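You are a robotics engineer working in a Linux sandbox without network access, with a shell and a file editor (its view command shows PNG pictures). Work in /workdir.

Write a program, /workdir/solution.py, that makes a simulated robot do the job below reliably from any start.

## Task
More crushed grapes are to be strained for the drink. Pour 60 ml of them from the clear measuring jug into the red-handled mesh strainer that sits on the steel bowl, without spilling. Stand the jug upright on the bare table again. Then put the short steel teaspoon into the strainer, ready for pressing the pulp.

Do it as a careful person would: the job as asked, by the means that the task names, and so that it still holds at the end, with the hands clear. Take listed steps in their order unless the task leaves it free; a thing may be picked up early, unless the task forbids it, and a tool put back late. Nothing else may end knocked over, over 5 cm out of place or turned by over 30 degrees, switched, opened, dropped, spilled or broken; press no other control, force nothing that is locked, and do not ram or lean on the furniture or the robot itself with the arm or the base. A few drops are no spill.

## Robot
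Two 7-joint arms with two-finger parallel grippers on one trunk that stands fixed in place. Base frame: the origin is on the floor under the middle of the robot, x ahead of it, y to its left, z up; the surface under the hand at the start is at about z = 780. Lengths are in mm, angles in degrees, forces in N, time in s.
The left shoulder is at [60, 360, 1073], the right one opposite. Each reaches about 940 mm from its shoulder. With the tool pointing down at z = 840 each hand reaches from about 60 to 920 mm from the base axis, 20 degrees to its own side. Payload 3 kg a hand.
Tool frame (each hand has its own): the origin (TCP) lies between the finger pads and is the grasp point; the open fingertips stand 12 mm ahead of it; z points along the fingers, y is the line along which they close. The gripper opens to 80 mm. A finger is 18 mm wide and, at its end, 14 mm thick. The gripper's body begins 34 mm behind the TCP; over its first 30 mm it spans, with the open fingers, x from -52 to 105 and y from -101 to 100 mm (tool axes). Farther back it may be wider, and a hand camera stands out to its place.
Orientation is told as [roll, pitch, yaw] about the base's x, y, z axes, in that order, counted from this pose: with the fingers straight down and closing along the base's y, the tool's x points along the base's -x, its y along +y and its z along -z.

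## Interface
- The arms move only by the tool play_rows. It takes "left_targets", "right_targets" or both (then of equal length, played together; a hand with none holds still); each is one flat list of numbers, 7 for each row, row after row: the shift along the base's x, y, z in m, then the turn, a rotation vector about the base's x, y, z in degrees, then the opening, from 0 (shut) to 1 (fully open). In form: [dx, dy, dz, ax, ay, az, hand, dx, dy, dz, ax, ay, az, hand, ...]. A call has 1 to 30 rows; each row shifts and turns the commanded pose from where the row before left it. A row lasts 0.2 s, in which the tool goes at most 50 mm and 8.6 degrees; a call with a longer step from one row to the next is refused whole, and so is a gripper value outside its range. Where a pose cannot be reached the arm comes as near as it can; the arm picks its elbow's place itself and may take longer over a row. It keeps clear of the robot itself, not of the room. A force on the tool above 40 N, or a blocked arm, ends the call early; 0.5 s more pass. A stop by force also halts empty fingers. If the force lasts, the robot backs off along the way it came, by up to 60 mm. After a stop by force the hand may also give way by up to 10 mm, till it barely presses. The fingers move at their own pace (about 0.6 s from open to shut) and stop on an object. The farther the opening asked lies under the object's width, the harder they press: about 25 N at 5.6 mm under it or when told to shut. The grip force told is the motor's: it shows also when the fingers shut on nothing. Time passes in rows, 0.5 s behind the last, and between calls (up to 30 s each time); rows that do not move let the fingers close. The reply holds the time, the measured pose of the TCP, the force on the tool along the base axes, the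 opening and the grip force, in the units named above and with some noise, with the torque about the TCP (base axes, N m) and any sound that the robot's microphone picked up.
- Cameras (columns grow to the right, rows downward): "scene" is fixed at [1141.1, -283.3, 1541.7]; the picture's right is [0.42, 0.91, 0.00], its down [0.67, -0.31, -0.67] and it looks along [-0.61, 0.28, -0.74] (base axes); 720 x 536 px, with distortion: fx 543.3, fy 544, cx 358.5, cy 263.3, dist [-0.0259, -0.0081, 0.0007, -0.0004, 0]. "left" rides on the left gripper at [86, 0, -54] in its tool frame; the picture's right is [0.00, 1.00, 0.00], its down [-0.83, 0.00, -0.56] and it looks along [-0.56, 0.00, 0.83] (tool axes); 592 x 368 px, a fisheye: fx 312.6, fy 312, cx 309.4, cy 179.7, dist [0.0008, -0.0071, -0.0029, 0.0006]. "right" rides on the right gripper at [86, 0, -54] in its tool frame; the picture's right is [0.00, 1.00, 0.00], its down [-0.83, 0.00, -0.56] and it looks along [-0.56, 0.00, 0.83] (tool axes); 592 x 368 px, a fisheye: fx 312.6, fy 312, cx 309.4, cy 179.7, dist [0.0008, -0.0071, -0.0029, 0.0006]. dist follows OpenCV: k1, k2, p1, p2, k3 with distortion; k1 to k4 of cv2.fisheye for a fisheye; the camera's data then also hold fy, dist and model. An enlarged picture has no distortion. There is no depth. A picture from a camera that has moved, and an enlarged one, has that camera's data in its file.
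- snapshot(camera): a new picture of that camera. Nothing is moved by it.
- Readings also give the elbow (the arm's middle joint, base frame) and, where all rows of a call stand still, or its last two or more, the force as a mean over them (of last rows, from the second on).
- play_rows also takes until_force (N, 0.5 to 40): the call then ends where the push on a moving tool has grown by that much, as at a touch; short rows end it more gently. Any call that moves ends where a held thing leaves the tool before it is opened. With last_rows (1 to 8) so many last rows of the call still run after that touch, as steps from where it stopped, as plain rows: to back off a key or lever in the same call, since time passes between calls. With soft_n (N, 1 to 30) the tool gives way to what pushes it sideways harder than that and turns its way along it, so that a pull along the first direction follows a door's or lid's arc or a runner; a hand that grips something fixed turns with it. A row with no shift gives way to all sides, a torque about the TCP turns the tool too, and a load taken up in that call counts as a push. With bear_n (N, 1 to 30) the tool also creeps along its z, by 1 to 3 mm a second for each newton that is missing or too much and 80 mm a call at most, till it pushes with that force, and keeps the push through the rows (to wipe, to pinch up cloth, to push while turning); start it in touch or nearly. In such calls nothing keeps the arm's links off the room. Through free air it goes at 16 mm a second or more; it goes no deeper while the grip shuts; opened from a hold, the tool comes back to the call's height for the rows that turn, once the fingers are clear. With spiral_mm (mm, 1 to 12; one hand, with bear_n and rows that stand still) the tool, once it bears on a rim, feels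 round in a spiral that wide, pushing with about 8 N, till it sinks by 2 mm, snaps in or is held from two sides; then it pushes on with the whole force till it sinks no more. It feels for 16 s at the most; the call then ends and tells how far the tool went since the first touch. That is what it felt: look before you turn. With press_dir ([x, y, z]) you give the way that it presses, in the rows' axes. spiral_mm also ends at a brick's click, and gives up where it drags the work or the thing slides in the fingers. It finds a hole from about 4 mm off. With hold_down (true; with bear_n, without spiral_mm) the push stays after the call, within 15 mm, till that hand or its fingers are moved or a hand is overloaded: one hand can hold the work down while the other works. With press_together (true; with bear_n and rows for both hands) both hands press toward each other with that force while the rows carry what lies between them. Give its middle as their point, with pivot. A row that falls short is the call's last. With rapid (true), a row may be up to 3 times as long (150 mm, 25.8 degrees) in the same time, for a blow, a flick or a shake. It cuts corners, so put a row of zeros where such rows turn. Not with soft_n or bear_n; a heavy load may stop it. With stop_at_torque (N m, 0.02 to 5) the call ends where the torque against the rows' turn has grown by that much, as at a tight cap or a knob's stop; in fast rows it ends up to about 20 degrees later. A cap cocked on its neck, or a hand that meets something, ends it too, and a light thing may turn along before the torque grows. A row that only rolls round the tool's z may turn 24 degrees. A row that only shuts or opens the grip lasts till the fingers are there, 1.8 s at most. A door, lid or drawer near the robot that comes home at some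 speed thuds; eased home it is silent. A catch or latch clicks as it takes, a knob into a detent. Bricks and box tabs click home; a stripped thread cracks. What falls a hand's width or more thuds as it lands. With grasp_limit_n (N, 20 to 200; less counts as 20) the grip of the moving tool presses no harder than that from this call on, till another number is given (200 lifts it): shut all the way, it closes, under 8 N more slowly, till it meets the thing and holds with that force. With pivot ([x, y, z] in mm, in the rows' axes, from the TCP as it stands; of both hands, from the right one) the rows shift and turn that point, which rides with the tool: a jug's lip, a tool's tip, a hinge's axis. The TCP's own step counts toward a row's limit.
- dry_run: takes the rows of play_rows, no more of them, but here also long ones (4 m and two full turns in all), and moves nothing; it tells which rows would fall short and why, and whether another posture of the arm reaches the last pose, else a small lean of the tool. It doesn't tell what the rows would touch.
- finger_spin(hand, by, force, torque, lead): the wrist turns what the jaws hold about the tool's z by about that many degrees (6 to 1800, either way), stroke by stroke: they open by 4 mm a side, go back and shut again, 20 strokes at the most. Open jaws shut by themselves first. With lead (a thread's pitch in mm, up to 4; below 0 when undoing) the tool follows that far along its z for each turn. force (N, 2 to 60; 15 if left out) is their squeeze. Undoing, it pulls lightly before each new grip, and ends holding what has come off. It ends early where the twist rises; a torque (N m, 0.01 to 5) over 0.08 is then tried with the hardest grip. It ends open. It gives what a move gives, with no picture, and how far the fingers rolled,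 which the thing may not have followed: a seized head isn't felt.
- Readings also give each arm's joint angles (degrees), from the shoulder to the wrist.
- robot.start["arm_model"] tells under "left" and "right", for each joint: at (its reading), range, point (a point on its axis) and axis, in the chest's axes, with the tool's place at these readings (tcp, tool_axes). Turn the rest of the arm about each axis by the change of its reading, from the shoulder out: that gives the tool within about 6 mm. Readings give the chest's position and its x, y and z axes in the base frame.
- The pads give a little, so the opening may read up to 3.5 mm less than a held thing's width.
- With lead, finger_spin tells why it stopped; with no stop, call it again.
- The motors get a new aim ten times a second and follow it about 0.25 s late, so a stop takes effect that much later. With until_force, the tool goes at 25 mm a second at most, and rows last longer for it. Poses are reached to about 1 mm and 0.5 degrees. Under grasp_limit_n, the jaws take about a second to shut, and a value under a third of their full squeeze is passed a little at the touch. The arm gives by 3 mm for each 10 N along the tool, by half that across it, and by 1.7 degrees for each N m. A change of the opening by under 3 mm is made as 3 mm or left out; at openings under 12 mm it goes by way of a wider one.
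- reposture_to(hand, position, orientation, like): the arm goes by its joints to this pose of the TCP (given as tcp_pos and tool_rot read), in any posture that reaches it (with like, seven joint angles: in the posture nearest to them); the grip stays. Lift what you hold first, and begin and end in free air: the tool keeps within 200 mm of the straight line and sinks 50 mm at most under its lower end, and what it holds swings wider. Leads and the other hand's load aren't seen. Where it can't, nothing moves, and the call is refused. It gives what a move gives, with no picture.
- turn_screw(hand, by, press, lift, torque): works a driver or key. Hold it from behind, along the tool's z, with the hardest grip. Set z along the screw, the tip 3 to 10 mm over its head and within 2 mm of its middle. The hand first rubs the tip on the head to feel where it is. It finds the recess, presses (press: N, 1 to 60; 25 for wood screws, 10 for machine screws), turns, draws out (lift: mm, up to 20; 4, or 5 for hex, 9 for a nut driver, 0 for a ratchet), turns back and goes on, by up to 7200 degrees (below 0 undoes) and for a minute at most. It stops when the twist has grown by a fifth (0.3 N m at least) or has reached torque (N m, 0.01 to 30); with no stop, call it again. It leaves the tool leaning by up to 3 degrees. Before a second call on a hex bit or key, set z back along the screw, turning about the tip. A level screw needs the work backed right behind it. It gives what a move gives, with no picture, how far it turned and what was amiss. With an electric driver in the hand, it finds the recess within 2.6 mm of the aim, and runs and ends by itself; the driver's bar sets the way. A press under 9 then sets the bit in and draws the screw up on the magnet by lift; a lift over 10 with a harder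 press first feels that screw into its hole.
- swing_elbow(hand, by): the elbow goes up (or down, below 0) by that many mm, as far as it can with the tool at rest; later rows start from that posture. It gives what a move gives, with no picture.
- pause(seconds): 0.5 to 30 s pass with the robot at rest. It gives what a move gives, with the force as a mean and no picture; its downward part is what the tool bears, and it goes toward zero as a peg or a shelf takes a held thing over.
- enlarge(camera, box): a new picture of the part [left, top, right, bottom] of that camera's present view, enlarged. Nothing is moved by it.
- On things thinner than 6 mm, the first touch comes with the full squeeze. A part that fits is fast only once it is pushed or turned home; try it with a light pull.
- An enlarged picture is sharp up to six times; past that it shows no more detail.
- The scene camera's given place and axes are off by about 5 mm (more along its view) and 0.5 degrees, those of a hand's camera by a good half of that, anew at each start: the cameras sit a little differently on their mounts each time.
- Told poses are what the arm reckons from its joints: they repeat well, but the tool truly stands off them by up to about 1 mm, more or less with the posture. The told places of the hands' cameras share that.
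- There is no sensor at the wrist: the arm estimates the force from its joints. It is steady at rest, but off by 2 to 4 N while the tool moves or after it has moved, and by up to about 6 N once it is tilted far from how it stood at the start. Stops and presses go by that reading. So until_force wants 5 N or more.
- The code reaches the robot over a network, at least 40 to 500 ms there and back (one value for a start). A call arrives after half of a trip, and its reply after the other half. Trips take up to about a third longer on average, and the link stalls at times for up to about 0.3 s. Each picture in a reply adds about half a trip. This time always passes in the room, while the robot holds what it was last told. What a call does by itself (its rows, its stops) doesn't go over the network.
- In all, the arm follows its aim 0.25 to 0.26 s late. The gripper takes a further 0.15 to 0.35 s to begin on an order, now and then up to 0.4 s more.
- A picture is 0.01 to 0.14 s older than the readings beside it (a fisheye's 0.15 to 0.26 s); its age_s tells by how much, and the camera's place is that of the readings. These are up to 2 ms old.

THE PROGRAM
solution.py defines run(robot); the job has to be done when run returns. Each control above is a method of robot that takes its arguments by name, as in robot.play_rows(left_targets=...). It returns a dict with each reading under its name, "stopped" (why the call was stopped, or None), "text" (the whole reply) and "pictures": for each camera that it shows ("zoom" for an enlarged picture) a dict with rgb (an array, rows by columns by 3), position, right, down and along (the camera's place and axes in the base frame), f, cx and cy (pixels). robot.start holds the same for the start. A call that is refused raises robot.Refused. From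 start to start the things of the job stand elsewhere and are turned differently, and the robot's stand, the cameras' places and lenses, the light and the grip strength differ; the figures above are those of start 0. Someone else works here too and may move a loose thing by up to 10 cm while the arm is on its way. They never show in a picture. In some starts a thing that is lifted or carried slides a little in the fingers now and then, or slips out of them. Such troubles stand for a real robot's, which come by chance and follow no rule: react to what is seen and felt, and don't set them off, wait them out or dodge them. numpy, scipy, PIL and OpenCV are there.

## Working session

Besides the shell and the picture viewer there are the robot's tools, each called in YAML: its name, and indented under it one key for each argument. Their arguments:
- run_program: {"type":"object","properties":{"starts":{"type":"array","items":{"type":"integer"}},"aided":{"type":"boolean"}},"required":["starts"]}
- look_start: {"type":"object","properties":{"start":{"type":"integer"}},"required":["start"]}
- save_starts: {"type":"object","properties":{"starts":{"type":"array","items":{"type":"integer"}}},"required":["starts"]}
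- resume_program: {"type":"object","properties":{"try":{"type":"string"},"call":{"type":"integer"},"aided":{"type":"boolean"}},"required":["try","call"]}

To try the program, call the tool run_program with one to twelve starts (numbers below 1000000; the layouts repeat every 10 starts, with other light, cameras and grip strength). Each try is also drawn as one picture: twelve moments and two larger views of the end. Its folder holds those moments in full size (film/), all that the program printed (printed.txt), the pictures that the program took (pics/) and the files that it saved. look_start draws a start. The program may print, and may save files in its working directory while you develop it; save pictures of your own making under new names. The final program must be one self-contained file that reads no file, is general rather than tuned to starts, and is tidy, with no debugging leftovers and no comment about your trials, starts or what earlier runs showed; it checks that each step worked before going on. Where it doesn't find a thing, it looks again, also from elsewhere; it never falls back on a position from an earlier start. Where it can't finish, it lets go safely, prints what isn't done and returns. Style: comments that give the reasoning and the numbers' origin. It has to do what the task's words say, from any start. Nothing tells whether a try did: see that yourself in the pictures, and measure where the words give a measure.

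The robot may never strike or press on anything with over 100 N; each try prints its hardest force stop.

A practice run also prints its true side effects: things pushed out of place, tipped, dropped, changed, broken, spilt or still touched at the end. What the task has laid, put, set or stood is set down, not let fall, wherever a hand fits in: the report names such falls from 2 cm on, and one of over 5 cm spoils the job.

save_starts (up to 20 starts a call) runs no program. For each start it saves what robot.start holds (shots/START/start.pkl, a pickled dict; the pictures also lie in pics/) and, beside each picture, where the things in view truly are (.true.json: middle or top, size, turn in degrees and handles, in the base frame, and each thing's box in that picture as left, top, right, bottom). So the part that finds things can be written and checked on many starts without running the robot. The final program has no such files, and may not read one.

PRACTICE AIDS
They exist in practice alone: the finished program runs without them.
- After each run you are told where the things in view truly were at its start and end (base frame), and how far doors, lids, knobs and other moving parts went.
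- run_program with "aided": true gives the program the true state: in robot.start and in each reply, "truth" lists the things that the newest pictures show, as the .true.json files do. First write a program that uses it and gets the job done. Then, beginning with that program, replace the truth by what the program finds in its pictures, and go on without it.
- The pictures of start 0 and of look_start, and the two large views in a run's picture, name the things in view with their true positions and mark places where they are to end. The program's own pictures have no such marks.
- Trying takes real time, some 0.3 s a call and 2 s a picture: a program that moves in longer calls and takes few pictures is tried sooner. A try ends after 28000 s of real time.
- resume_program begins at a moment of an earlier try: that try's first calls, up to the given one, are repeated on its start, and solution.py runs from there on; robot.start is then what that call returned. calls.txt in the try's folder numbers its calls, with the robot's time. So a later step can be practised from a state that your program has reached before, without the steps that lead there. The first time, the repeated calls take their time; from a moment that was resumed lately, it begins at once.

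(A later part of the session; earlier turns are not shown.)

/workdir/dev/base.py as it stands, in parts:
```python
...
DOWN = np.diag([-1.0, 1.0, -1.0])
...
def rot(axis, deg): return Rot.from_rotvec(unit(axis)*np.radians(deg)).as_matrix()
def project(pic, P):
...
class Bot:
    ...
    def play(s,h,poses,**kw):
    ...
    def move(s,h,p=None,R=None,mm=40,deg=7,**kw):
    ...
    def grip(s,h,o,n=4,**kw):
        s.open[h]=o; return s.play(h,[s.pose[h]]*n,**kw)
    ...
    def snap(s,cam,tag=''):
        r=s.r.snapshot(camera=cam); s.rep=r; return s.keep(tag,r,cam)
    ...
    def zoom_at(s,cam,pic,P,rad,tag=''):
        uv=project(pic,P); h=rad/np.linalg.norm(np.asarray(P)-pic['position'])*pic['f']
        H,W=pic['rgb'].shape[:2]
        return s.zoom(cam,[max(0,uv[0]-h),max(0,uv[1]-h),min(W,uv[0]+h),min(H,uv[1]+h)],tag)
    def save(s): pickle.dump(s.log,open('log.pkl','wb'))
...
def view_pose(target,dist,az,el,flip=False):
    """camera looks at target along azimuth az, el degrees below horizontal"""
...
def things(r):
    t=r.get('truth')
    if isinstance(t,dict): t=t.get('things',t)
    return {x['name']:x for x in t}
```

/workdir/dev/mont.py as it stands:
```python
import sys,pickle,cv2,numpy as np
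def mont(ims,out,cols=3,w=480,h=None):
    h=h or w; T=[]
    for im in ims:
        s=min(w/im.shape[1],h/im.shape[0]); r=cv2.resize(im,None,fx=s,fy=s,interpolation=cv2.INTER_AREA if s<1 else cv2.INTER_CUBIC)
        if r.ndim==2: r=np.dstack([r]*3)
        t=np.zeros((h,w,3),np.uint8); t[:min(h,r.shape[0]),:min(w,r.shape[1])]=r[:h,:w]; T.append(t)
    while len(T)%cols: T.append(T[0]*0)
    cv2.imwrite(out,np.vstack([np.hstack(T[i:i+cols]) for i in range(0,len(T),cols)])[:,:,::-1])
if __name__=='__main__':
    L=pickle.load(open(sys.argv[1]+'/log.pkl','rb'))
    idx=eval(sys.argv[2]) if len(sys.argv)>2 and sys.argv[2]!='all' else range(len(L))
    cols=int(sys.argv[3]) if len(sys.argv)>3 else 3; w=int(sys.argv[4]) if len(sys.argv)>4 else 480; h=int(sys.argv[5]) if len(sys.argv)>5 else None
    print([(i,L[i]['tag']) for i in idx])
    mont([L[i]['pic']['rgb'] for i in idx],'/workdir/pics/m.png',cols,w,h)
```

View /workdir/pics/m.png

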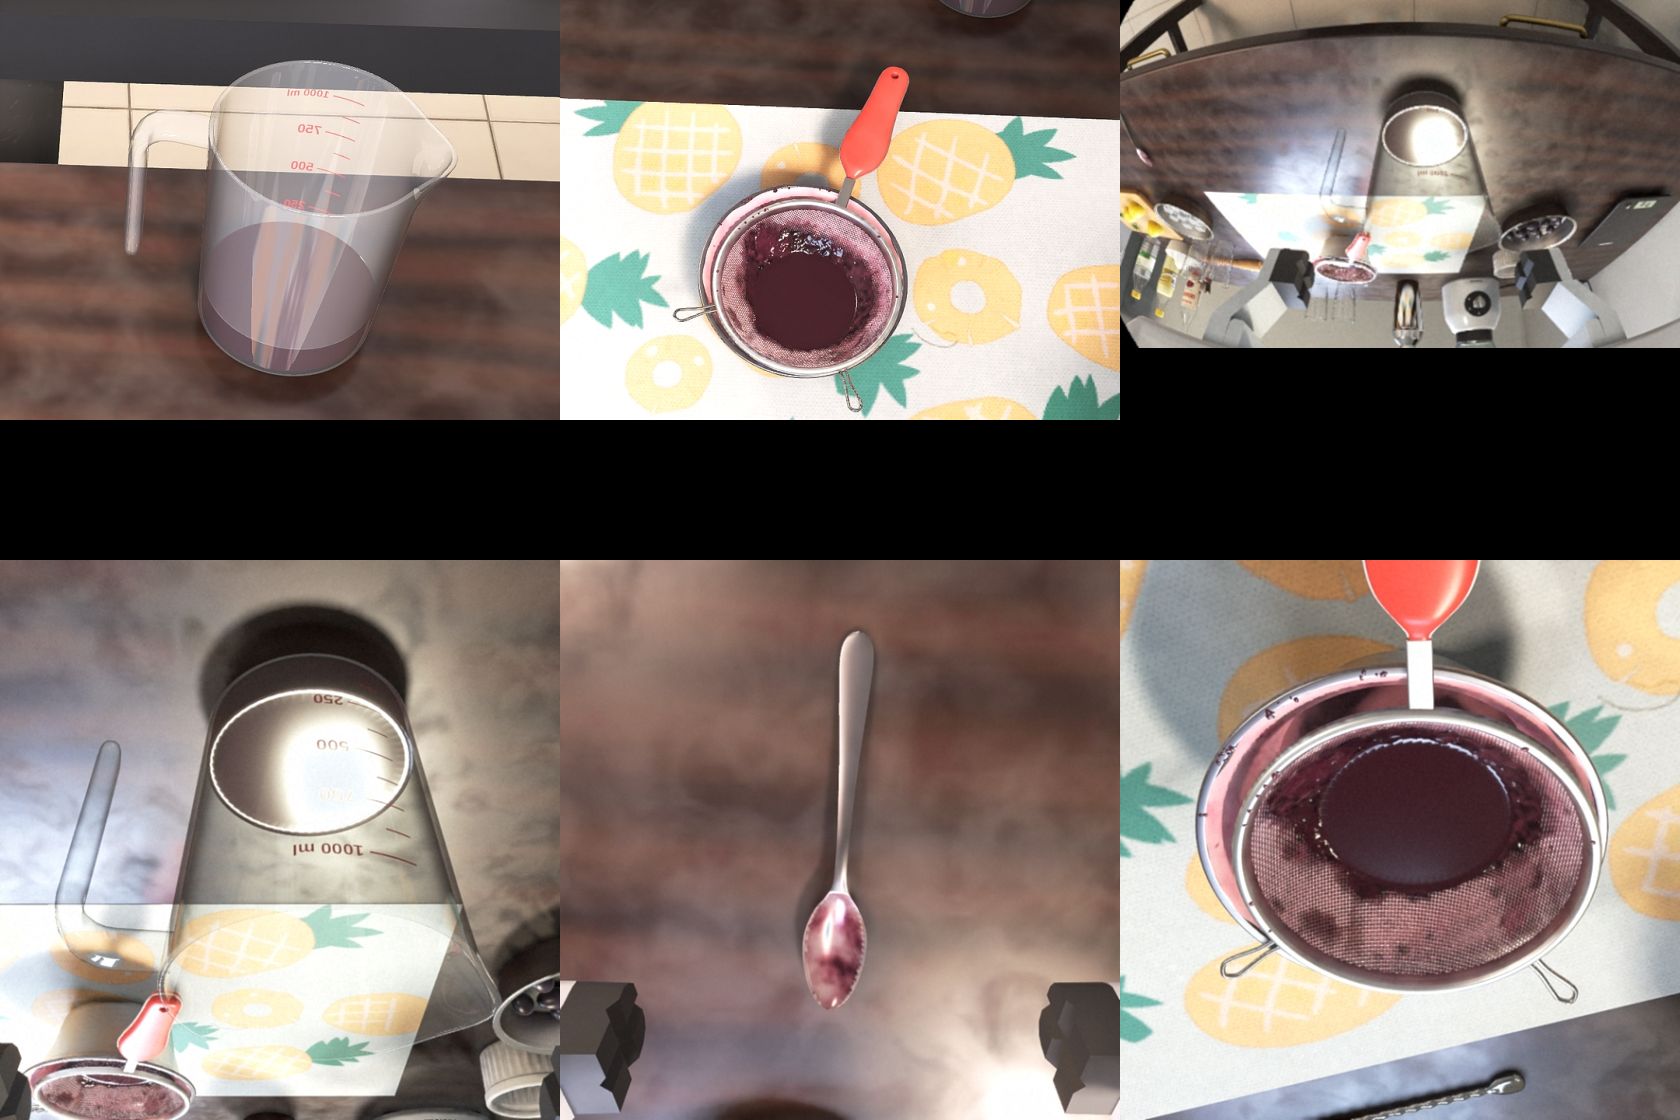

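```bash
cd /workdir && cat > dev/e2.py <<'EOF'
def run(robot):
    b=Bot(robot)
    T=things(robot.start)
    sc=robot.start['pictures']['scene']
    J=np.array(T['measuring jug']['centre'])
    b.move('right',[400,-450,1150],DOWN)
    b.move('left',[400,550,1150],DOWN)
    sc=b.snap('scene','all')
    b.zoom_at('scene',sc,J,95,'jug')
    for az,el in [(-100,35),(-60,25),(-20,50),(0,85),(40,55),(80,60)]:
        p,R=view_pose(J,290,az,el); b.move('left',p,R)
        b.grip('left',1,2)
        pic=b.snap('left','wide')
        b.zoom_at('left',pic,J,112,'jug')
    b.move('left',[400,550,1150],DOWN)
    for az,el in [(50,25),(80,20),(120,35)]:
        p,R=view_pose(J,290,az,el); b.move('right',p,R)
        b.grip('right',1,2)
        pic=b.snap('right','wide')
        b.zoom_at('right',pic,J,112,'jug')
    b.save()
EOF
cat dev/base.py dev/e2.py > solution.py
```

```text
(no output)
```

run_program:
  starts: [14]
  aided: true

```text
start 14: the program ran to its end; ended at 65 s after 41 calls; force stops 0; side effects: none; picture: runs/003_start14/film.png
truly, at the start (base frame, mm): measuring jug middle [466.0, 187.0, 852.0], turned -101.0 degrees; mesh strainer middle [743.0, 71.0, 830.0], turned -112.0 degrees; teaspoon middle [462.0, -296.0, 784.0], turned 176.0 degrees; ice cube middle [664.0, -289.0, 792.0], turned -104.0 degrees; ice cube middle [690.0, -267.0, 792.0], turned 102.0 degrees; ice cube middle [653.0, -317.0, 792.0], turned 148.0 degrees; ice cube middle [706.0, -296.0, 792.0], turned 146.0 degrees; ice dish middle [695.0, -315.0, 798.0], turned -90.0 degrees; ice cube middle [695.0, -328.0, 792.0], turned 132.0 degrees; ice cube middle [666.0, -352.0, 792.0], turned 147.0 degrees; ice cube middle [740.0, -301.0, 792.0], turned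 3.0 degrees; ice cube middle [701.0, -361.0, 792.0], turned -140.0 degrees; ice cube middle [733.0, -340.0, 792.0], turned -3.0 degrees; ribbed glass middle [840.0, -285.0, 838.0], turned -90.0 degrees; steel bowl middle [795.0, 48.0, 812.0], turned -90.0 degrees
truly, at the end (base frame, mm): measuring jug middle [466.0, 187.0, 852.0], turned -101.0 degrees; mesh strainer middle [743.0, 71.0, 830.0], turned -112.0 degrees; teaspoon middle [462.0, -296.0, 784.0], turned 176.0 degrees; steel bowl middle [795.0, 48.0, 812.0], turned -90.0 degrees; pineapple print placemat middle [798.0, 50.0, 781.0], its own corners [[618.0, 310.0, 781.0], [618.0, -210.0, 781.0], [978.0, -210.0, 781.0], [978.0, 310.0, 781.0]], 100% lying open; black grape middle [674.0, 390.0, 791.0], turned -83.0 degrees; black grape middle [706.0, 385.0, 791.0], turned 39.0 degrees; ice cube middle [690.0, -267.0, 792.0], turned 102.0 degrees; black grape middle [665.0, 414.0, 790.0], turned -174.0 degrees; black grape middle [744.0, 381.0, 791.0], turned -145.0 degrees; ice cube middle [664.0, -289.0, 792.0], turned -104.0 degrees; kitchen scale tare button middle [644.0, 615.0, 799.0], slid to -0.0 (shut 0.0, open 2.0); black grape middle [707.0, 418.0, 791.0], turned 119.0 degrees; black grape middle [736.0, 403.0, 790.0], turned -62.0 degrees; black grape middle [660.0, 441.0, 791.0], turned 67.0 degrees; grape dish middle [710.0, 425.0, 798.0], turned -90.0 degrees
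truly, parts that move: kitchen scale tare button slides from 0 (shut) to 2 (open) mm: -0 at the start, -0 to -0 on the way, -0 at the end; left table drawer slides from 0 (shut) to 320 (open) mm: 0 at the start, 0 to 0 on the way, 0 at the end
```

```bash
cd /workdir/runs/003_start14 && cat printed.txt; python3 /workdir/dev/mont.py . "[1,3,5,7,9,11,13,15,17,19]" 4 440
```

```text
[(1, 'jug'), (3, 'jug'), (5, 'jug'), (7, 'jug'), (9, 'jug'), (11, 'jug'), (13, 'jug'), (15, 'jug'), (17, 'jug'), (19, 'jug')]
```

View /workdir/pics/m.png

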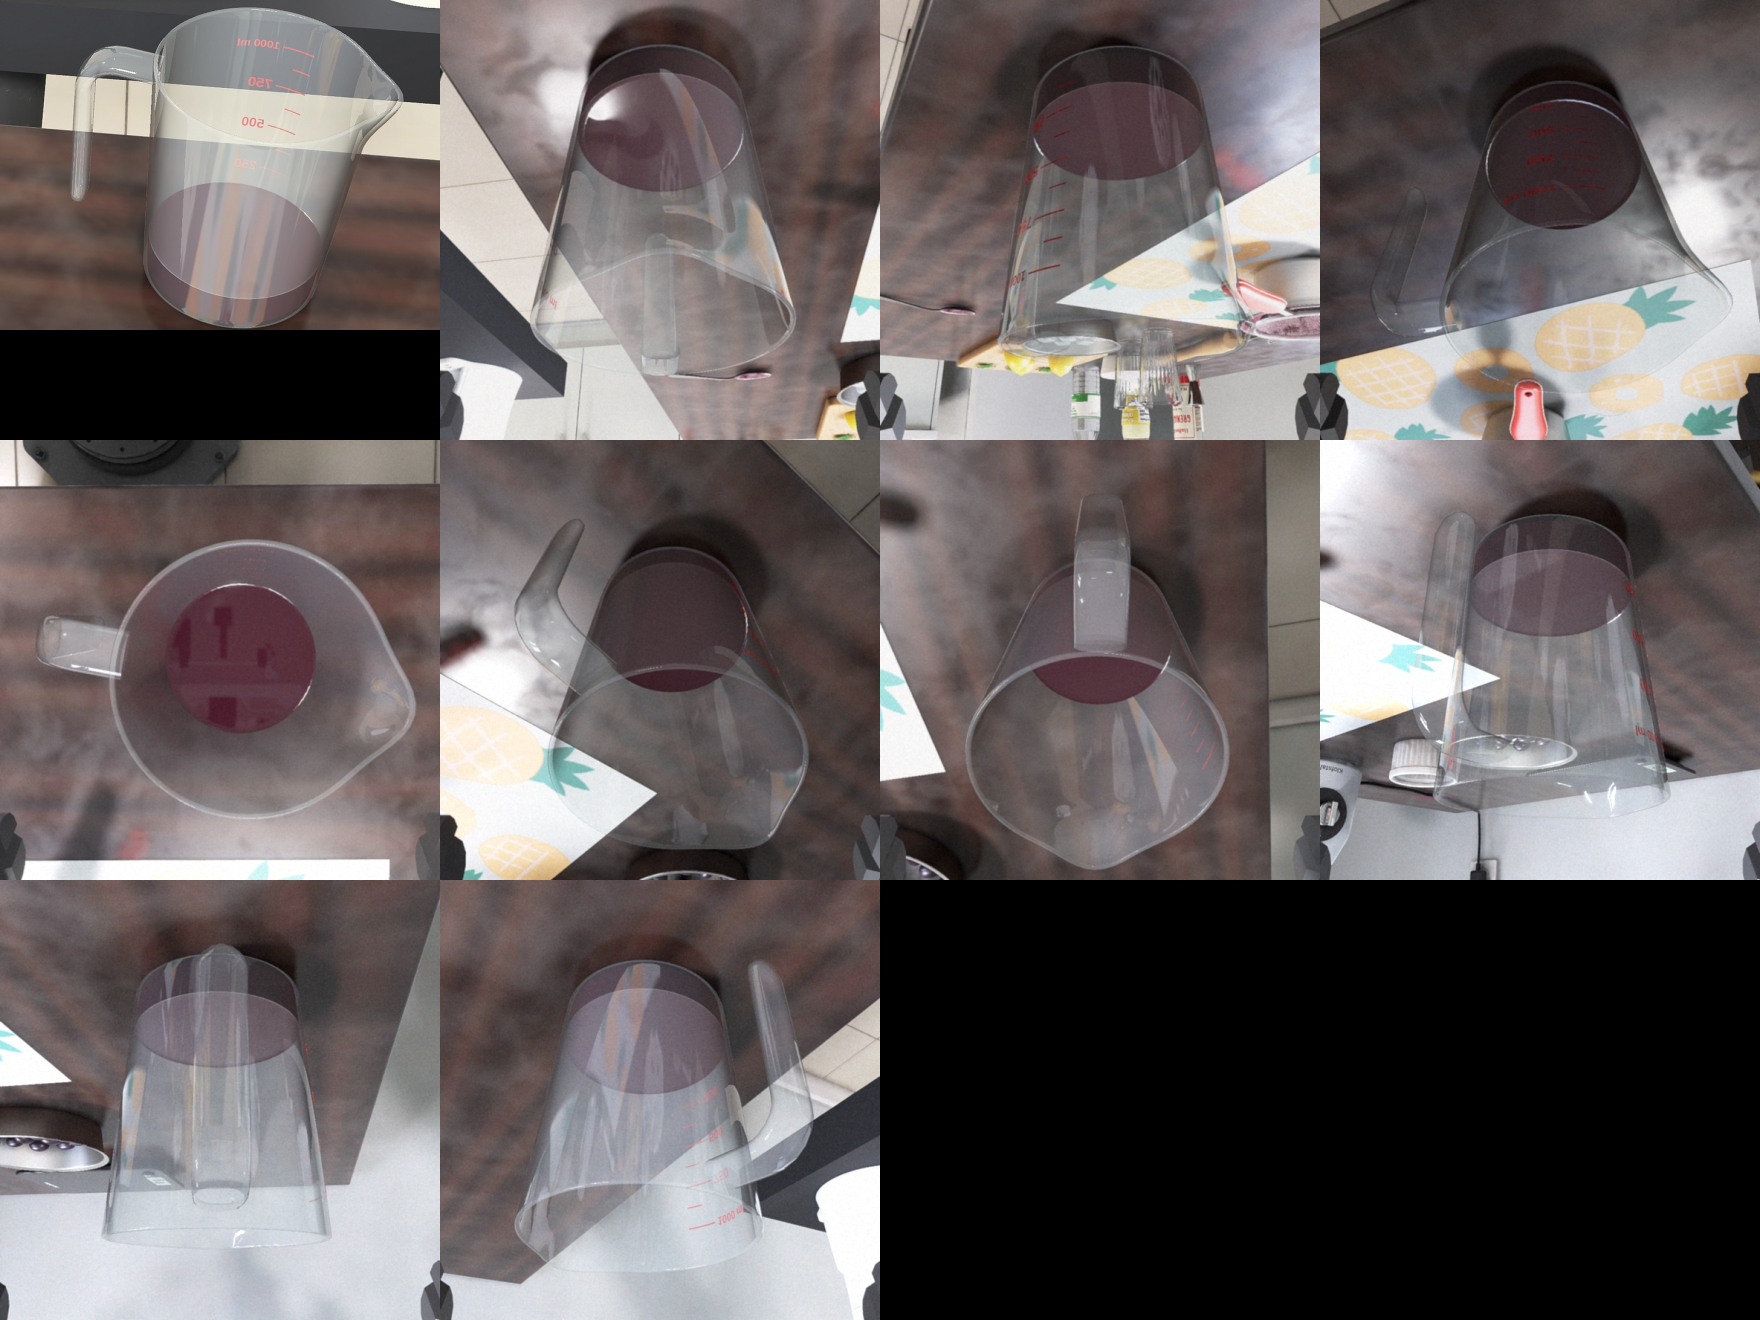

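```bash
cd /workdir && cat > dev/rect.py <<'EOF'
import sys; sys.path.insert(0,'/workdir/dev')
from base import *
from mont import mont
def rect(pic,O,U,V,ur,vr,s=4,grid=10):
    u=np.arange(ur[0],ur[1],1/s); v=np.arange(vr[1],vr[0],-1/s)
    P=np.asarray(O)+u[None,:,None]*np.asarray(U)+v[:,None,None]*np.asarray(V)
    uv=project(pic,P).astype(np.float32)
    im=cv2.remap(pic['rgb'],uv[...,0],uv[...,1],cv2.INTER_CUBIC)
    if grid:
        for a in np.arange(np.ceil(ur[0]/grid)*grid,ur[1],grid):
            for c in np.arange(np.ceil(vr[0]/grid)*grid,vr[1],grid):
                cv2.circle(im,(int((a-ur[0])*s),int((vr[1]-c)*s)),1,(0,255,0) if a%50 and c%50 else (255,255,0),-1)
            if a%20==0: cv2.putText(im,'%d'%a,(int((a-ur[0])*s)-8,12),0,.4,(0,255,255))
        for c in np.arange(np.ceil(vr[0]/20)*20,vr[1],20): cv2.putText(im,'%d'%c,(0,int((vr[1]-c)*s)+4),0,.4,(0,255,255))
    return im
if __name__=='__main__':
    L=pickle.load(open('runs/003_start14/log.pkl','rb'))
    L2=pickle.load(open('runs/002_start4/log.pkl','rb'))
    y=np.radians(-101.3); h=np.array([np.cos(y),np.sin(y),0]); t=np.array([-h[1],h[0],0]); Z=np.array([0,0,1.])
    O=np.array([466,187,780.])-14.5*h
    a=rect(L[1]['pic'],O,h,Z,(-85,115),(-10,160))
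    b=rect(L2[4]['pic'],O,h,Z,(-85,115),(-10,160))
    c=rect(L[9]['pic'],O+144*Z,h,t,(-85,115),(-85,85))
    d=rect(L[17]['pic'],O+97*h,t,Z,(-100,100),(-10,160))
    mont([a,b,c,d],'pics/m.png',2,800,680)
EOF
python3 dev/rect.py
```

```text
(no output)
```

View /workdir/pics/m.png

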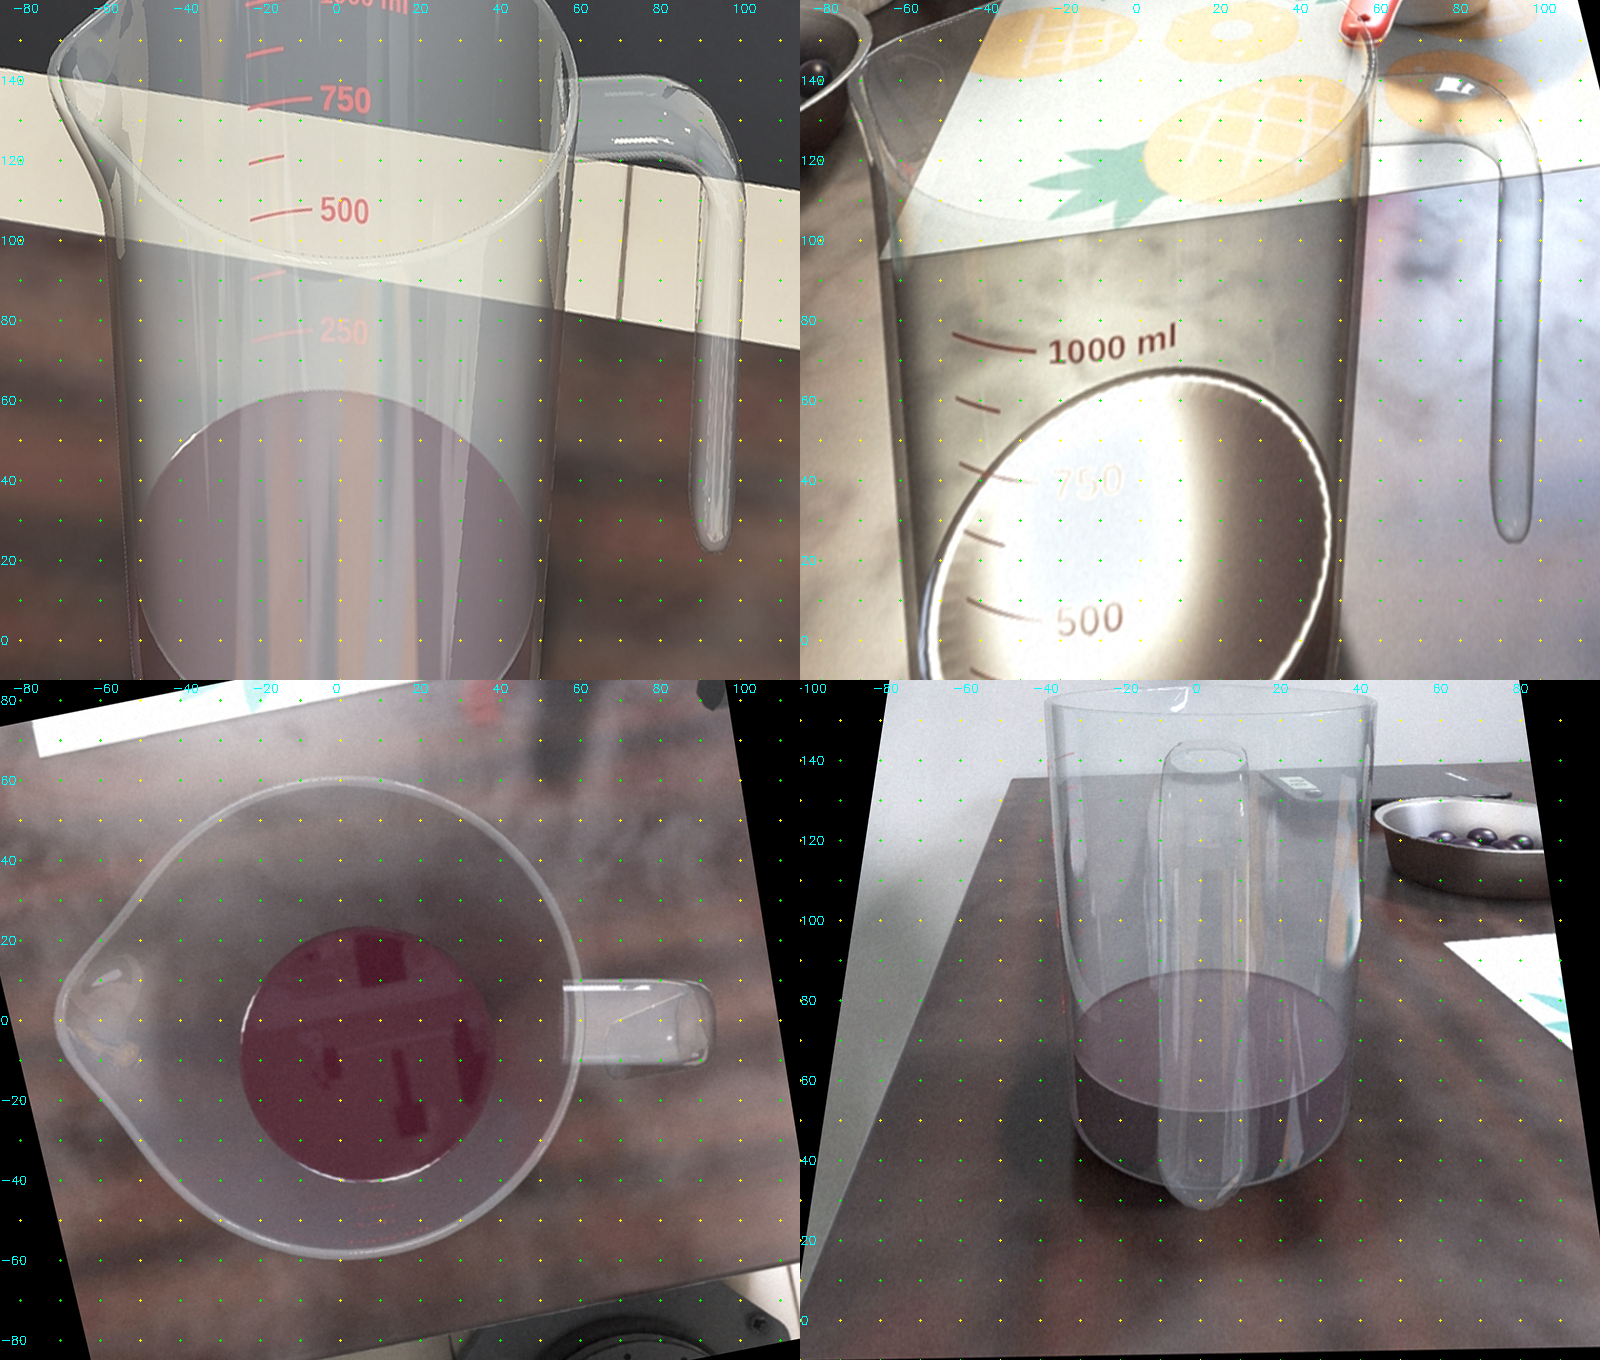

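```bash
cd /workdir && cat >> dev/base.py <<'EOF'
Z=np.array([0,0,1.])
def Rz(d): return rot(Z,d)
def jug_frame(t):
    R=Rz(t['yaw']); return np.array([t['centre'][0],t['centre'][1],780.])-15*R[:,0],R
def grasp_in_jug(lean,r,z):
    a=np.radians(lean); tz=np.array([-np.sin(a),0,-np.cos(a)]); tx=np.array([np.cos(a),0,-np.sin(a)])
    return np.array([r,0,z],float),np.array([tx,np.cross(tz,tx),tz]).T
def comp(A,B): return A[0]+A[1]@B[0],A[1]@B[1]
def inv(A): return -A[1].T@A[0],A[1].T
LIP=np.array([-71,0,143.])
def pour_pose(lip,az,tilt):
    R=Rz(az+180)@rot([0,-1,0],tilt); return np.asarray(lip)-R@LIP,R
def show(b,h,name='measuring jug',tag=''):
    t=things(b.rep).get(name,{}); r=b.last
    print(tag,'t',r['time'],'F',r[h+'_ft_force'],'T',r[h+'_ft_torque'],'w',r[h+'_gripper_width'],r[h+'_gripper_force'],'|',t.get('centre'),t.get('yaw'),t.get('tilt'),t.get('handles'),[l for l in r['text'].split('\n') if 'sound' in l or 'heard' in l])
EOF
cat > dev/e3.py <<'EOF'
def run(robot):
    b=Bot(robot)
    T=things(robot.start)
    JF=jug_frame(T['measuring jug']); S=np.array(T['mesh strainer']['centre'])+[59,-20,20]
    G=grasp_in_jug(40,88,126)
    p,R=comp(JF,G)
    b.move('left',[450,500,1150],DOWN)
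    b.open['right']=0.6
    b.move('right',p-R[:,2]*80,R); b.move('right',p,R,mm=15)
    b.snap('right','pre'); show(b,'right')
    b.grip('right',0,6); print(b.last['text'])
    b.snap('right','shut'); show(b,'right')
    b.move('right',p+[0,0,30],R,mm=5)
    b.snap('right','lift'); show(b,'right')
    b.snap('scene','lift'); show(b,'right')
    b.move('right',p+[0,0,110],R,mm=10)
    b.snap('right','lift'); show(b,'right')
    b.snap('scene','lift'); show(b,'right')
    az=70; d=Rz(az)[:,0]
    lip=S-d*20
    def pose(t):
        J=pour_pose([lip[0],lip[1],0],az,t)
        low=comp(J,(np.array([-51,0,0]),np.eye(3)))[0][2]
        z=max(S[2]+35, S[2]+25-low-max(0,t-40)*1.2)
        return comp(pour_pose([lip[0],lip[1],z],az,t),G)
    b.move('right',*pose(0),mm=15,deg=3)
    b.move('left',*view_pose(S+[0,0,50]-d*40,330,-35,20))
    pic=b.snap('left','w')
    b.play('right',[pose(t) for t in np.arange(2,61,2)])
    for t in range(60,88,2):
        b.play('right',[pose(t-1),pose(t)]+[pose(t)]*6)
        b.zoom_at('left',pic,S+[0,0,70]-d*50,130,str(t)); show(b,'right',tag=t)
        b.snap('right',str(t))
    print(b.last['text'])
    b.play('right',[pose(t) for t in np.arange(84,-1,-3)])
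    b.move('right',p+[0,0,110],R,mm=15,deg=3)
    b.move('right',p+[0,0,15],R,mm=15)
    b.move('right',p+[0,0,0],R,mm=3)
    b.snap('right','down'); show(b,'right')
    b.grip('right',0.6,5)
    b.move('right',p-R[:,2]*80,R,mm=15)
    b.save()
EOF
cat dev/base.py dev/e3.py > solution.py
```

```text
(no output)
```

run_program:
  starts: [4]
  aided: true

```text
start 4: the program ran to its end; ended at 81 s after 65 calls; force stops 0; side effects: none; picture: runs/004_start4/film.png
truly, at the start (base frame, mm): measuring jug middle [466.0, 187.0, 852.0], turned -101.0 degrees; mesh strainer middle [743.0, 71.0, 830.0], turned -112.0 degrees; dark wooden table top [820.0, 50.0, 780.0], turned -90.0 degrees; teaspoon middle [462.0, -296.0, 784.0], turned 176.0 degrees; ice cube middle [653.0, -317.0, 792.0], turned 148.0 degrees; ice cube middle [664.0, -289.0, 792.0], turned -104.0 degrees; ice cube middle [690.0, -267.0, 792.0], turned 102.0 degrees; ice cube middle [666.0, -352.0, 792.0], turned 147.0 degrees; ice dish middle [695.0, -315.0, 798.0], turned -90.0 degrees; ice cube middle [695.0, -328.0, 792.0], turned 132.0 degrees; ice cube middle [706.0, -296.0, 792.0], turned 146.0 degrees; ice cube middle [701.0, -361.0, 792.0], turned -140.0 degrees; black grape middle [674.0, 390.0, 791.0], turned -83.0 degrees; ice cube middle [740.0, -301.0, 792.0], turned 3.0 degrees; ice cube middle [733.0, -340.0, 792.0], turned -3.0 degrees; black grape middle [706.0, 385.0, 791.0], turned 39.0 degrees
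truly, at the end (base frame, mm): measuring jug middle [420.0, 115.0, 852.0], turned -101.0 degrees; mesh strainer middle [743.0, 71.0, 830.0], turned -112.0 degrees; dark wooden table top [820.0, 50.0, 780.0], turned -90.0 degrees; teaspoon middle [462.0, -296.0, 784.0], turned 176.0 degrees; steel bowl middle [795.0, 48.0, 812.0], turned -90.0 degrees; pineapple print placemat middle [798.0, 50.0, 781.0], its own corners [[618.0, 310.0, 781.0], [618.0, -210.0, 781.0], [978.0, -210.0, 781.0], [978.0, 310.0, 781.0]], 100% lying open; black grape middle [674.0, 390.0, 791.0], turned -83.0 degrees; black grape middle [706.0, 385.0, 791.0], turned 39.0 degrees; black grape middle [744.0, 381.0, 791.0], turned -145.0 degrees; black grape middle [665.0, 414.0, 790.0], turned -174.0 degrees; black grape middle [736.0, 403.0, 790.0], turned -62.0 degrees; black grape middle [707.0, 418.0, 791.0], turned 119.0 degrees; grape dish middle [710.0, 425.0, 798.0], turned -90.0 degrees; black grape middle [660.0, 441.0, 791.0], turned 67.0 degrees; black grape middle [757.0, 419.0, 790.0], turned 50.0 degrees; black grape middle [730.0, 431.0, 791.0], turned -44.0 degrees
truly, parts that move: kitchen scale tare button slides from 0 (shut) to 2 (open) mm: -0 at the start, -0 to -0 on the way, -0 at the end
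2.1 | [740.0, -98.0, 954.0] -112.0 72 [[733.0, -115.0, 1033.0]] []
70 t 44.5 F [-0.1, 1.8, -2.3] T [-0.19, -0.18, 0.07] w 21.8 21.6 | [738.0, -98.0, 955.0] -112.0 73 [[731.0, -114.0, 1034.0]] []
72 t 45.9 F [-1.3, 1.1, -2.0] T [-0.04, -0.3, 0.12] w 21.8 21.7 | [737.0, -98.0, 955.0] -112.0 73 [[730.0, -114.0, 1034.0]] []
74 t 47.4 F [0.0, 2.8, -2.1] T [0.03, -0.42, 0.06] w 21.8 21.8 | [735.0, -99.0, 956.0] -111.0 73 [[729.0, -114.0, 1035.0]] []
76 t 49.4 F [0.5, 2.0, -2.9] T [-0.12, -0.14, 0.04] w 22.1 21.8 | [736.0, -92.0, 953.0] -111.0 69 [[728.0, -112.0, 1031.0]] []
78 t 51.0 F [0.7, 1.6, -2.0] T [-0.02, -0.07, 0.3] w 21.8 21.6 | [735.0, -92.0, 953.0] -111.0 69 [[727.0, -112.0, 1031.0]] []
80 t 52.4 F [0.3, 1.6, -2.7] T [0.11, -0.06, 0.13] w 21.8 22.0 | [734.0, -92.0, 953.0] -112.0 70 [[726.0, -112.0, 1031.0]] []
82 t 55.2 F [0.0, 1.2, -2.1] T [0.03, -0.17, 0.16] w 21.8 21.7 | [733.0, -92.0, 954.0] -112.0 70 [[726.0, -111.0, 1032.0]] []
84 t 58.0 F [0.7, 2.2, -0.4] T [0.22, -0.03, 0.04] w 21.8 21.7 | [731.0, -93.0, 953.0] -112.0 71 [[723.0, -111.0, 1032.0]] []
86 t 59.6 F [-0.6, 3.6, -2.0] T [-0.18, -0.14, 0.1] w 21.8 22.0 | [730.0, -93.0, 953.0] -112.0 71 [[722.0, -111.0, 1031.0]] []
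time: 59.6
left_tcp_pos: [617.1, 132.9, 1018.5]
left_tool_rot: [0.3, -35.8, -35.3]
left_ft_force: [2.5, 2.8, -2.4]
left_ft_torque: [-0.39, 0.07, -0.37]
left_gripper_width: 79.9
left_gripper_force: 0.0
left_joint angles: [25.2, 4.1, 0.5, 134.1, 39.8, 8.4, -47.4]
left_elbow: [154.1, 315.0, 1381.8]
right_tcp_pos: [738.1, -66.4, 1039.4]
right_tool_rot: [-0.6, 17.9, 70.4]
right_ft_force: [-0.6, 3.6, -2.0]
right_ft_torque: [-0.18, -0.14, 0.1]
right_gripper_width: 21.8
right_gripper_force: 22.0
right_joint angles: [31.5, 61.8, -15.5, 25.8, 0.1, 105.1, -47.8]
right_elbow: [341.0, -214.1, 1152.0]
right hand out of reach, approached as far as the arm can: row 1 (row 1: the arm is stretched; short by 3.0 mm and 1.0 degrees)
right joints allow a turn about the tool's z of: [170.0, -160.0]
chest position: [-0.0, 0.0, 1073.0]
chest axes: [[1.0, 0.0, -0.0001], [0.0, 1.0, 0.0], [0.0001, 0.0, 1.0]]
off by right 86.5 27.9 [24.3, -6.0, 19.5, 145.5, 123.2, 40.1, -143.5]
off by right 86.4 28.9 [23.1, 8.7, 18.3, 144.3, 131.6, 46.6, -161.1]
off by right 86.0 29.0 [23.1, 10.5, 18.1, 143.9, 132.1, 47.4, -162.5]
 t 76.0 F [0.0, -4.9, 19.5] T [0.14, -0.05, 0.3] w 22.1 22.6 | [420.0, 114.0, 853.0] -101.0 0 [[404.0, 35.0, 859.0]] []
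off by right 85.7 28.3 [20.9, -4.9, 16.6, 152.8, 123.6, 47.7, -151.3]
```

```bash
cd /workdir/runs/004_start4 && grep -E "^off|^STOP| t [0-9]" printed.txt | head -16;  python3 /workdir/dev/mont.py . "[0,2,4,5,14,15]" 3 560 420
```

```text
 t 7.5 F [-0.2, 0.2, 2.8] T [-0.06, -0.25, 0.41] w 47.9 0.1 | [466.0, 187.0, 852.0] -101.0 0 [[450.0, 108.0, 860.0]] []
 t 9.9 F [2.0, 0.4, 2.9] T [-0.15, 0.05, 0.48] w 22.1 21.9 | [466.0, 187.0, 852.0] -101.0 0 [[450.0, 108.0, 860.0]] []
 t 12.0 F [1.7, 0.1, -2.0] T [-0.23, -0.16, 0.07] w 21.8 22.3 | [463.0, 174.0, 868.0] -101.0 12 [[448.0, 98.0, 891.0]] []
 t 12.0 F [1.7, 0.1, -2.0] T [-0.23, -0.16, 0.07] w 21.8 22.3 | [463.0, 174.0, 868.0] -101.0 12 [[448.0, 98.0, 891.0]] []
 t 14.8 F [1.7, -0.6, -1.6] T [-0.29, -0.17, 0.12] w 21.8 22.3 | [463.0, 175.0, 948.0] -101.0 12 [[448.0, 99.0, 971.0]] []
 t 14.8 F [1.7, -0.6, -1.6] T [-0.29, -0.17, 0.12] w 21.8 22.3 | [463.0, 175.0, 948.0] -101.0 12 [[448.0, 99.0, 971.0]] []
60 t 32.7 F [-0.3, 1.5, -1.6] T [0.06, -0.23, 0.17] w 21.8 22.1 | [746.0, -98.0, 960.0] -111.0 70 [[739.0, -117.0, 1038.0]] []
62 t 35.4 F [-0.4, 2.7, -2.5] T [0.0, -0.31, 0.18] w 21.8 22.0 | [745.0, -97.0, 958.0] -111.0 71 [[737.0, -116.0, 1036.0]] []
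64 t 38.1 F [0.8, 2.7, -1.9] T [-0.11, -0.35, 0.19] w 21.8 21.7 | [743.0, -97.0, 956.0] -111.0 71 [[735.0, -115.0, 1035.0]] []
66 t 40.9 F [-1.4, 2.0, -1.5] T [-0.02, -0.48, 0.14] w 21.8 22.2 | [741.0, -98.0, 954.0] -111.0 72 [[734.0, -115.0, 1033.0]] []
68 t 42.5 F [0.0, 3.4, -1.1] T [-0.13, -0.19, 0.2] w 21.8 22.1 | [740.0, -98.0, 954.0] -112.0 72 [[733.0, -115.0, 1033.0]] []
70 t 44.5 F [-0.1, 1.8, -2.3] T [-0.19, -0.18, 0.07] w 21.8 21.6 | [738.0, -98.0, 955.0] -112.0 73 [[731.0, -114.0, 1034.0]] []
72 t 45.9 F [-1.3, 1.1, -2.0] T [-0.04, -0.3, 0.12] w 21.8 21.7 | [737.0, -98.0, 955.0] -112.0 73 [[730.0, -114.0, 1034.0]] []
74 t 47.4 F [0.0, 2.8, -2.1] T [0.03, -0.42, 0.06] w 21.8 21.8 | [735.0, -99.0, 956.0] -111.0 73 [[729.0, -114.0, 1035.0]] []
76 t 49.4 F [0.5, 2.0, -2.9] T [-0.12, -0.14, 0.04] w 22.1 21.8 | [736.0, -92.0, 953.0] -111.0 69 [[728.0, -112.0, 1031.0]] []
78 t 51.0 F [0.7, 1.6, -2.0] T [-0.02, -0.07, 0.3] w 21.8 21.6 | [735.0, -92.0, 953.0] -111.0 69 [[727.0, -112.0, 1031.0]] []
[(0, 'pre'), (2, 'lift'), (4, 'lift'), (5, 'lift'), (14, '66'), (15, '68')]
```

View /workdir/pics/m.png

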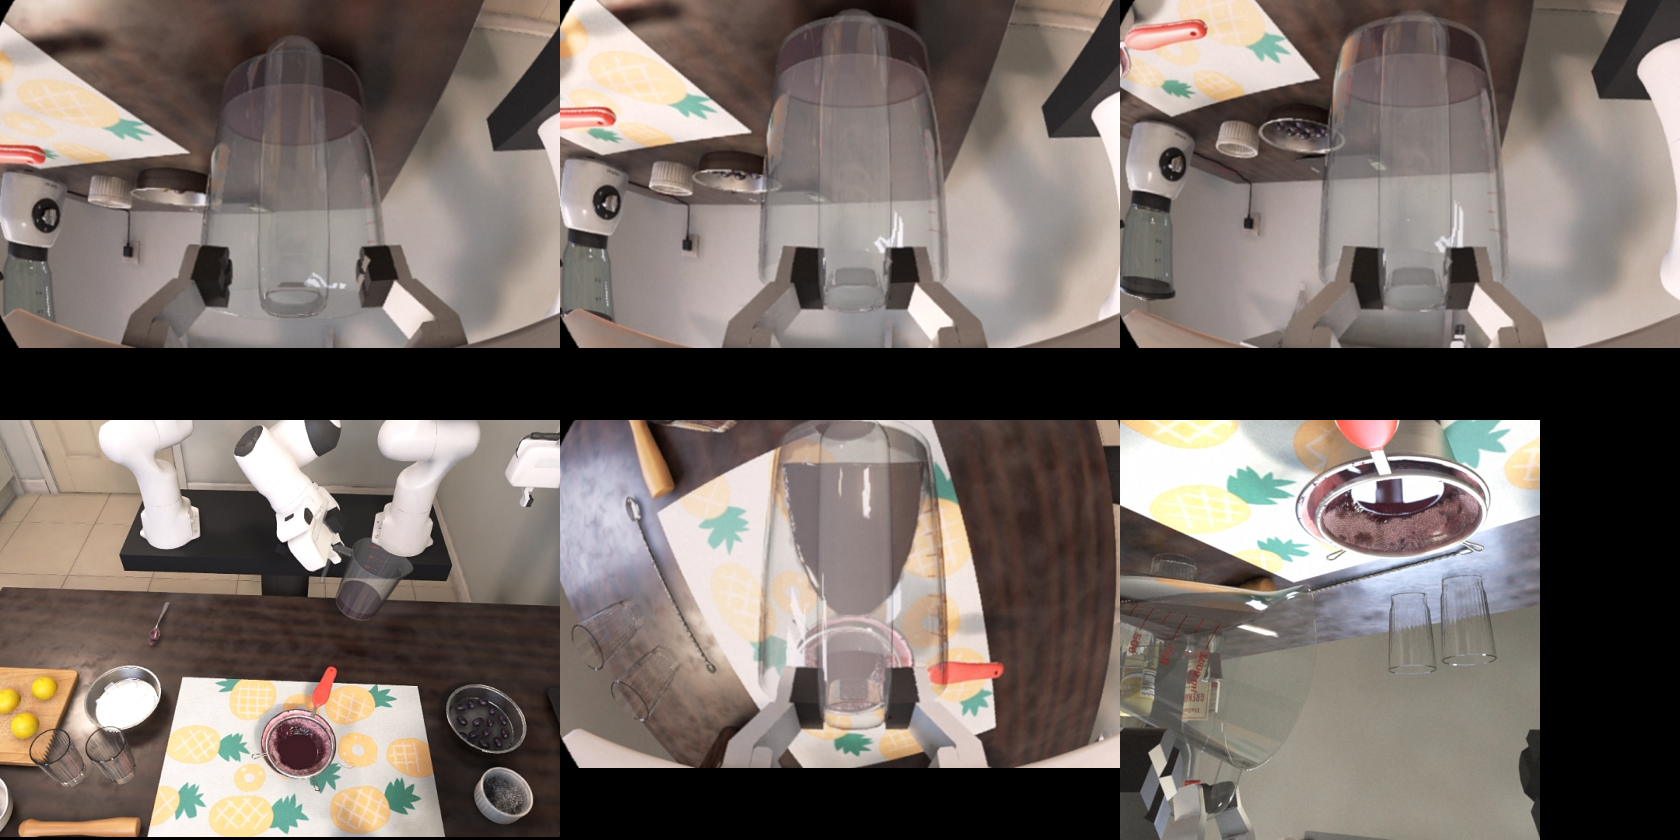

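```bash
cd /workdir && cat > dev/e4.py <<'EOF'
def rim_grasp(ang,z):
    R=Rz(ang); tz=np.array([-np.sin(np.radians(3.6)),0,-np.cos(np.radians(3.6))]); tx=np.array([0,-1.,0])
    return comp((np.zeros(3),R),(np.array([57.5,0,z]),np.array([tx,np.cross(tz,tx),tz]).T))
def run(robot):
    b=Bot(robot)
    b.move('right',[600,-100,1080],Rz(0)@DOWN)
    b.move('left',*view_pose([600,-100,1110],400,-90,5))
    pic=b.snap('left','w'); b.zoom_at('left',pic,[600,-100,1130],130,'side')
    b.open['right']=0.4
    b.move('right',[600,-100,1080],Rz(90)@DOWN)
    b.zoom_at('left',pic,[600,-100,1130],130,'front')
    b.zoom_at('left',pic,[600,-100,1090],50,'front')
    b.move('right',[600,-100,1080],Rz(35)@DOWN)
    b.zoom_at('left',pic,[600,-100,1090],50,'front')
    b.move('left',[450,600,1150],DOWN)
    tests=[(0,96,115),(0,74,130),(85,76,132),(80,96,105),(45,77,132),(45,96,105),('rim',25,128),('rim',90,128)]
    for t in tests:
        b.snap('scene','pre')
        JF=jug_frame(things(b.rep)['measuring jug'])
        G=rim_grasp(*t[1:]) if t[0]=='rim' else grasp_in_jug(*t)
        p,R=comp(JF,G)
        b.open['right']=0.5
        b.move('right',p-R[:,2]*70,R); b.move('right',p,R,mm=15)
        b.grip('right',0,6)
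        out=[]
        for tilt in (0,-25,-50,0):
            b.move('right',p+[0,0,50],rot(-JF[1][:,1],tilt)@R,mm=6,deg=2)
            b.snap('right','lift'); out.append((tilt,things(b.rep).get('measuring jug',{}).get('tilt'),b.last['right_gripper_width']))
        print(t,out)
        b.move('right',p,R,mm=4)
        b.grip('right',0.5,5)
        b.move('right',p-R[:,2]*70,R,mm=15)
    b.save()
EOF
cat dev/base.py dev/e4.py > solution.py
```

```text
(no output)
```

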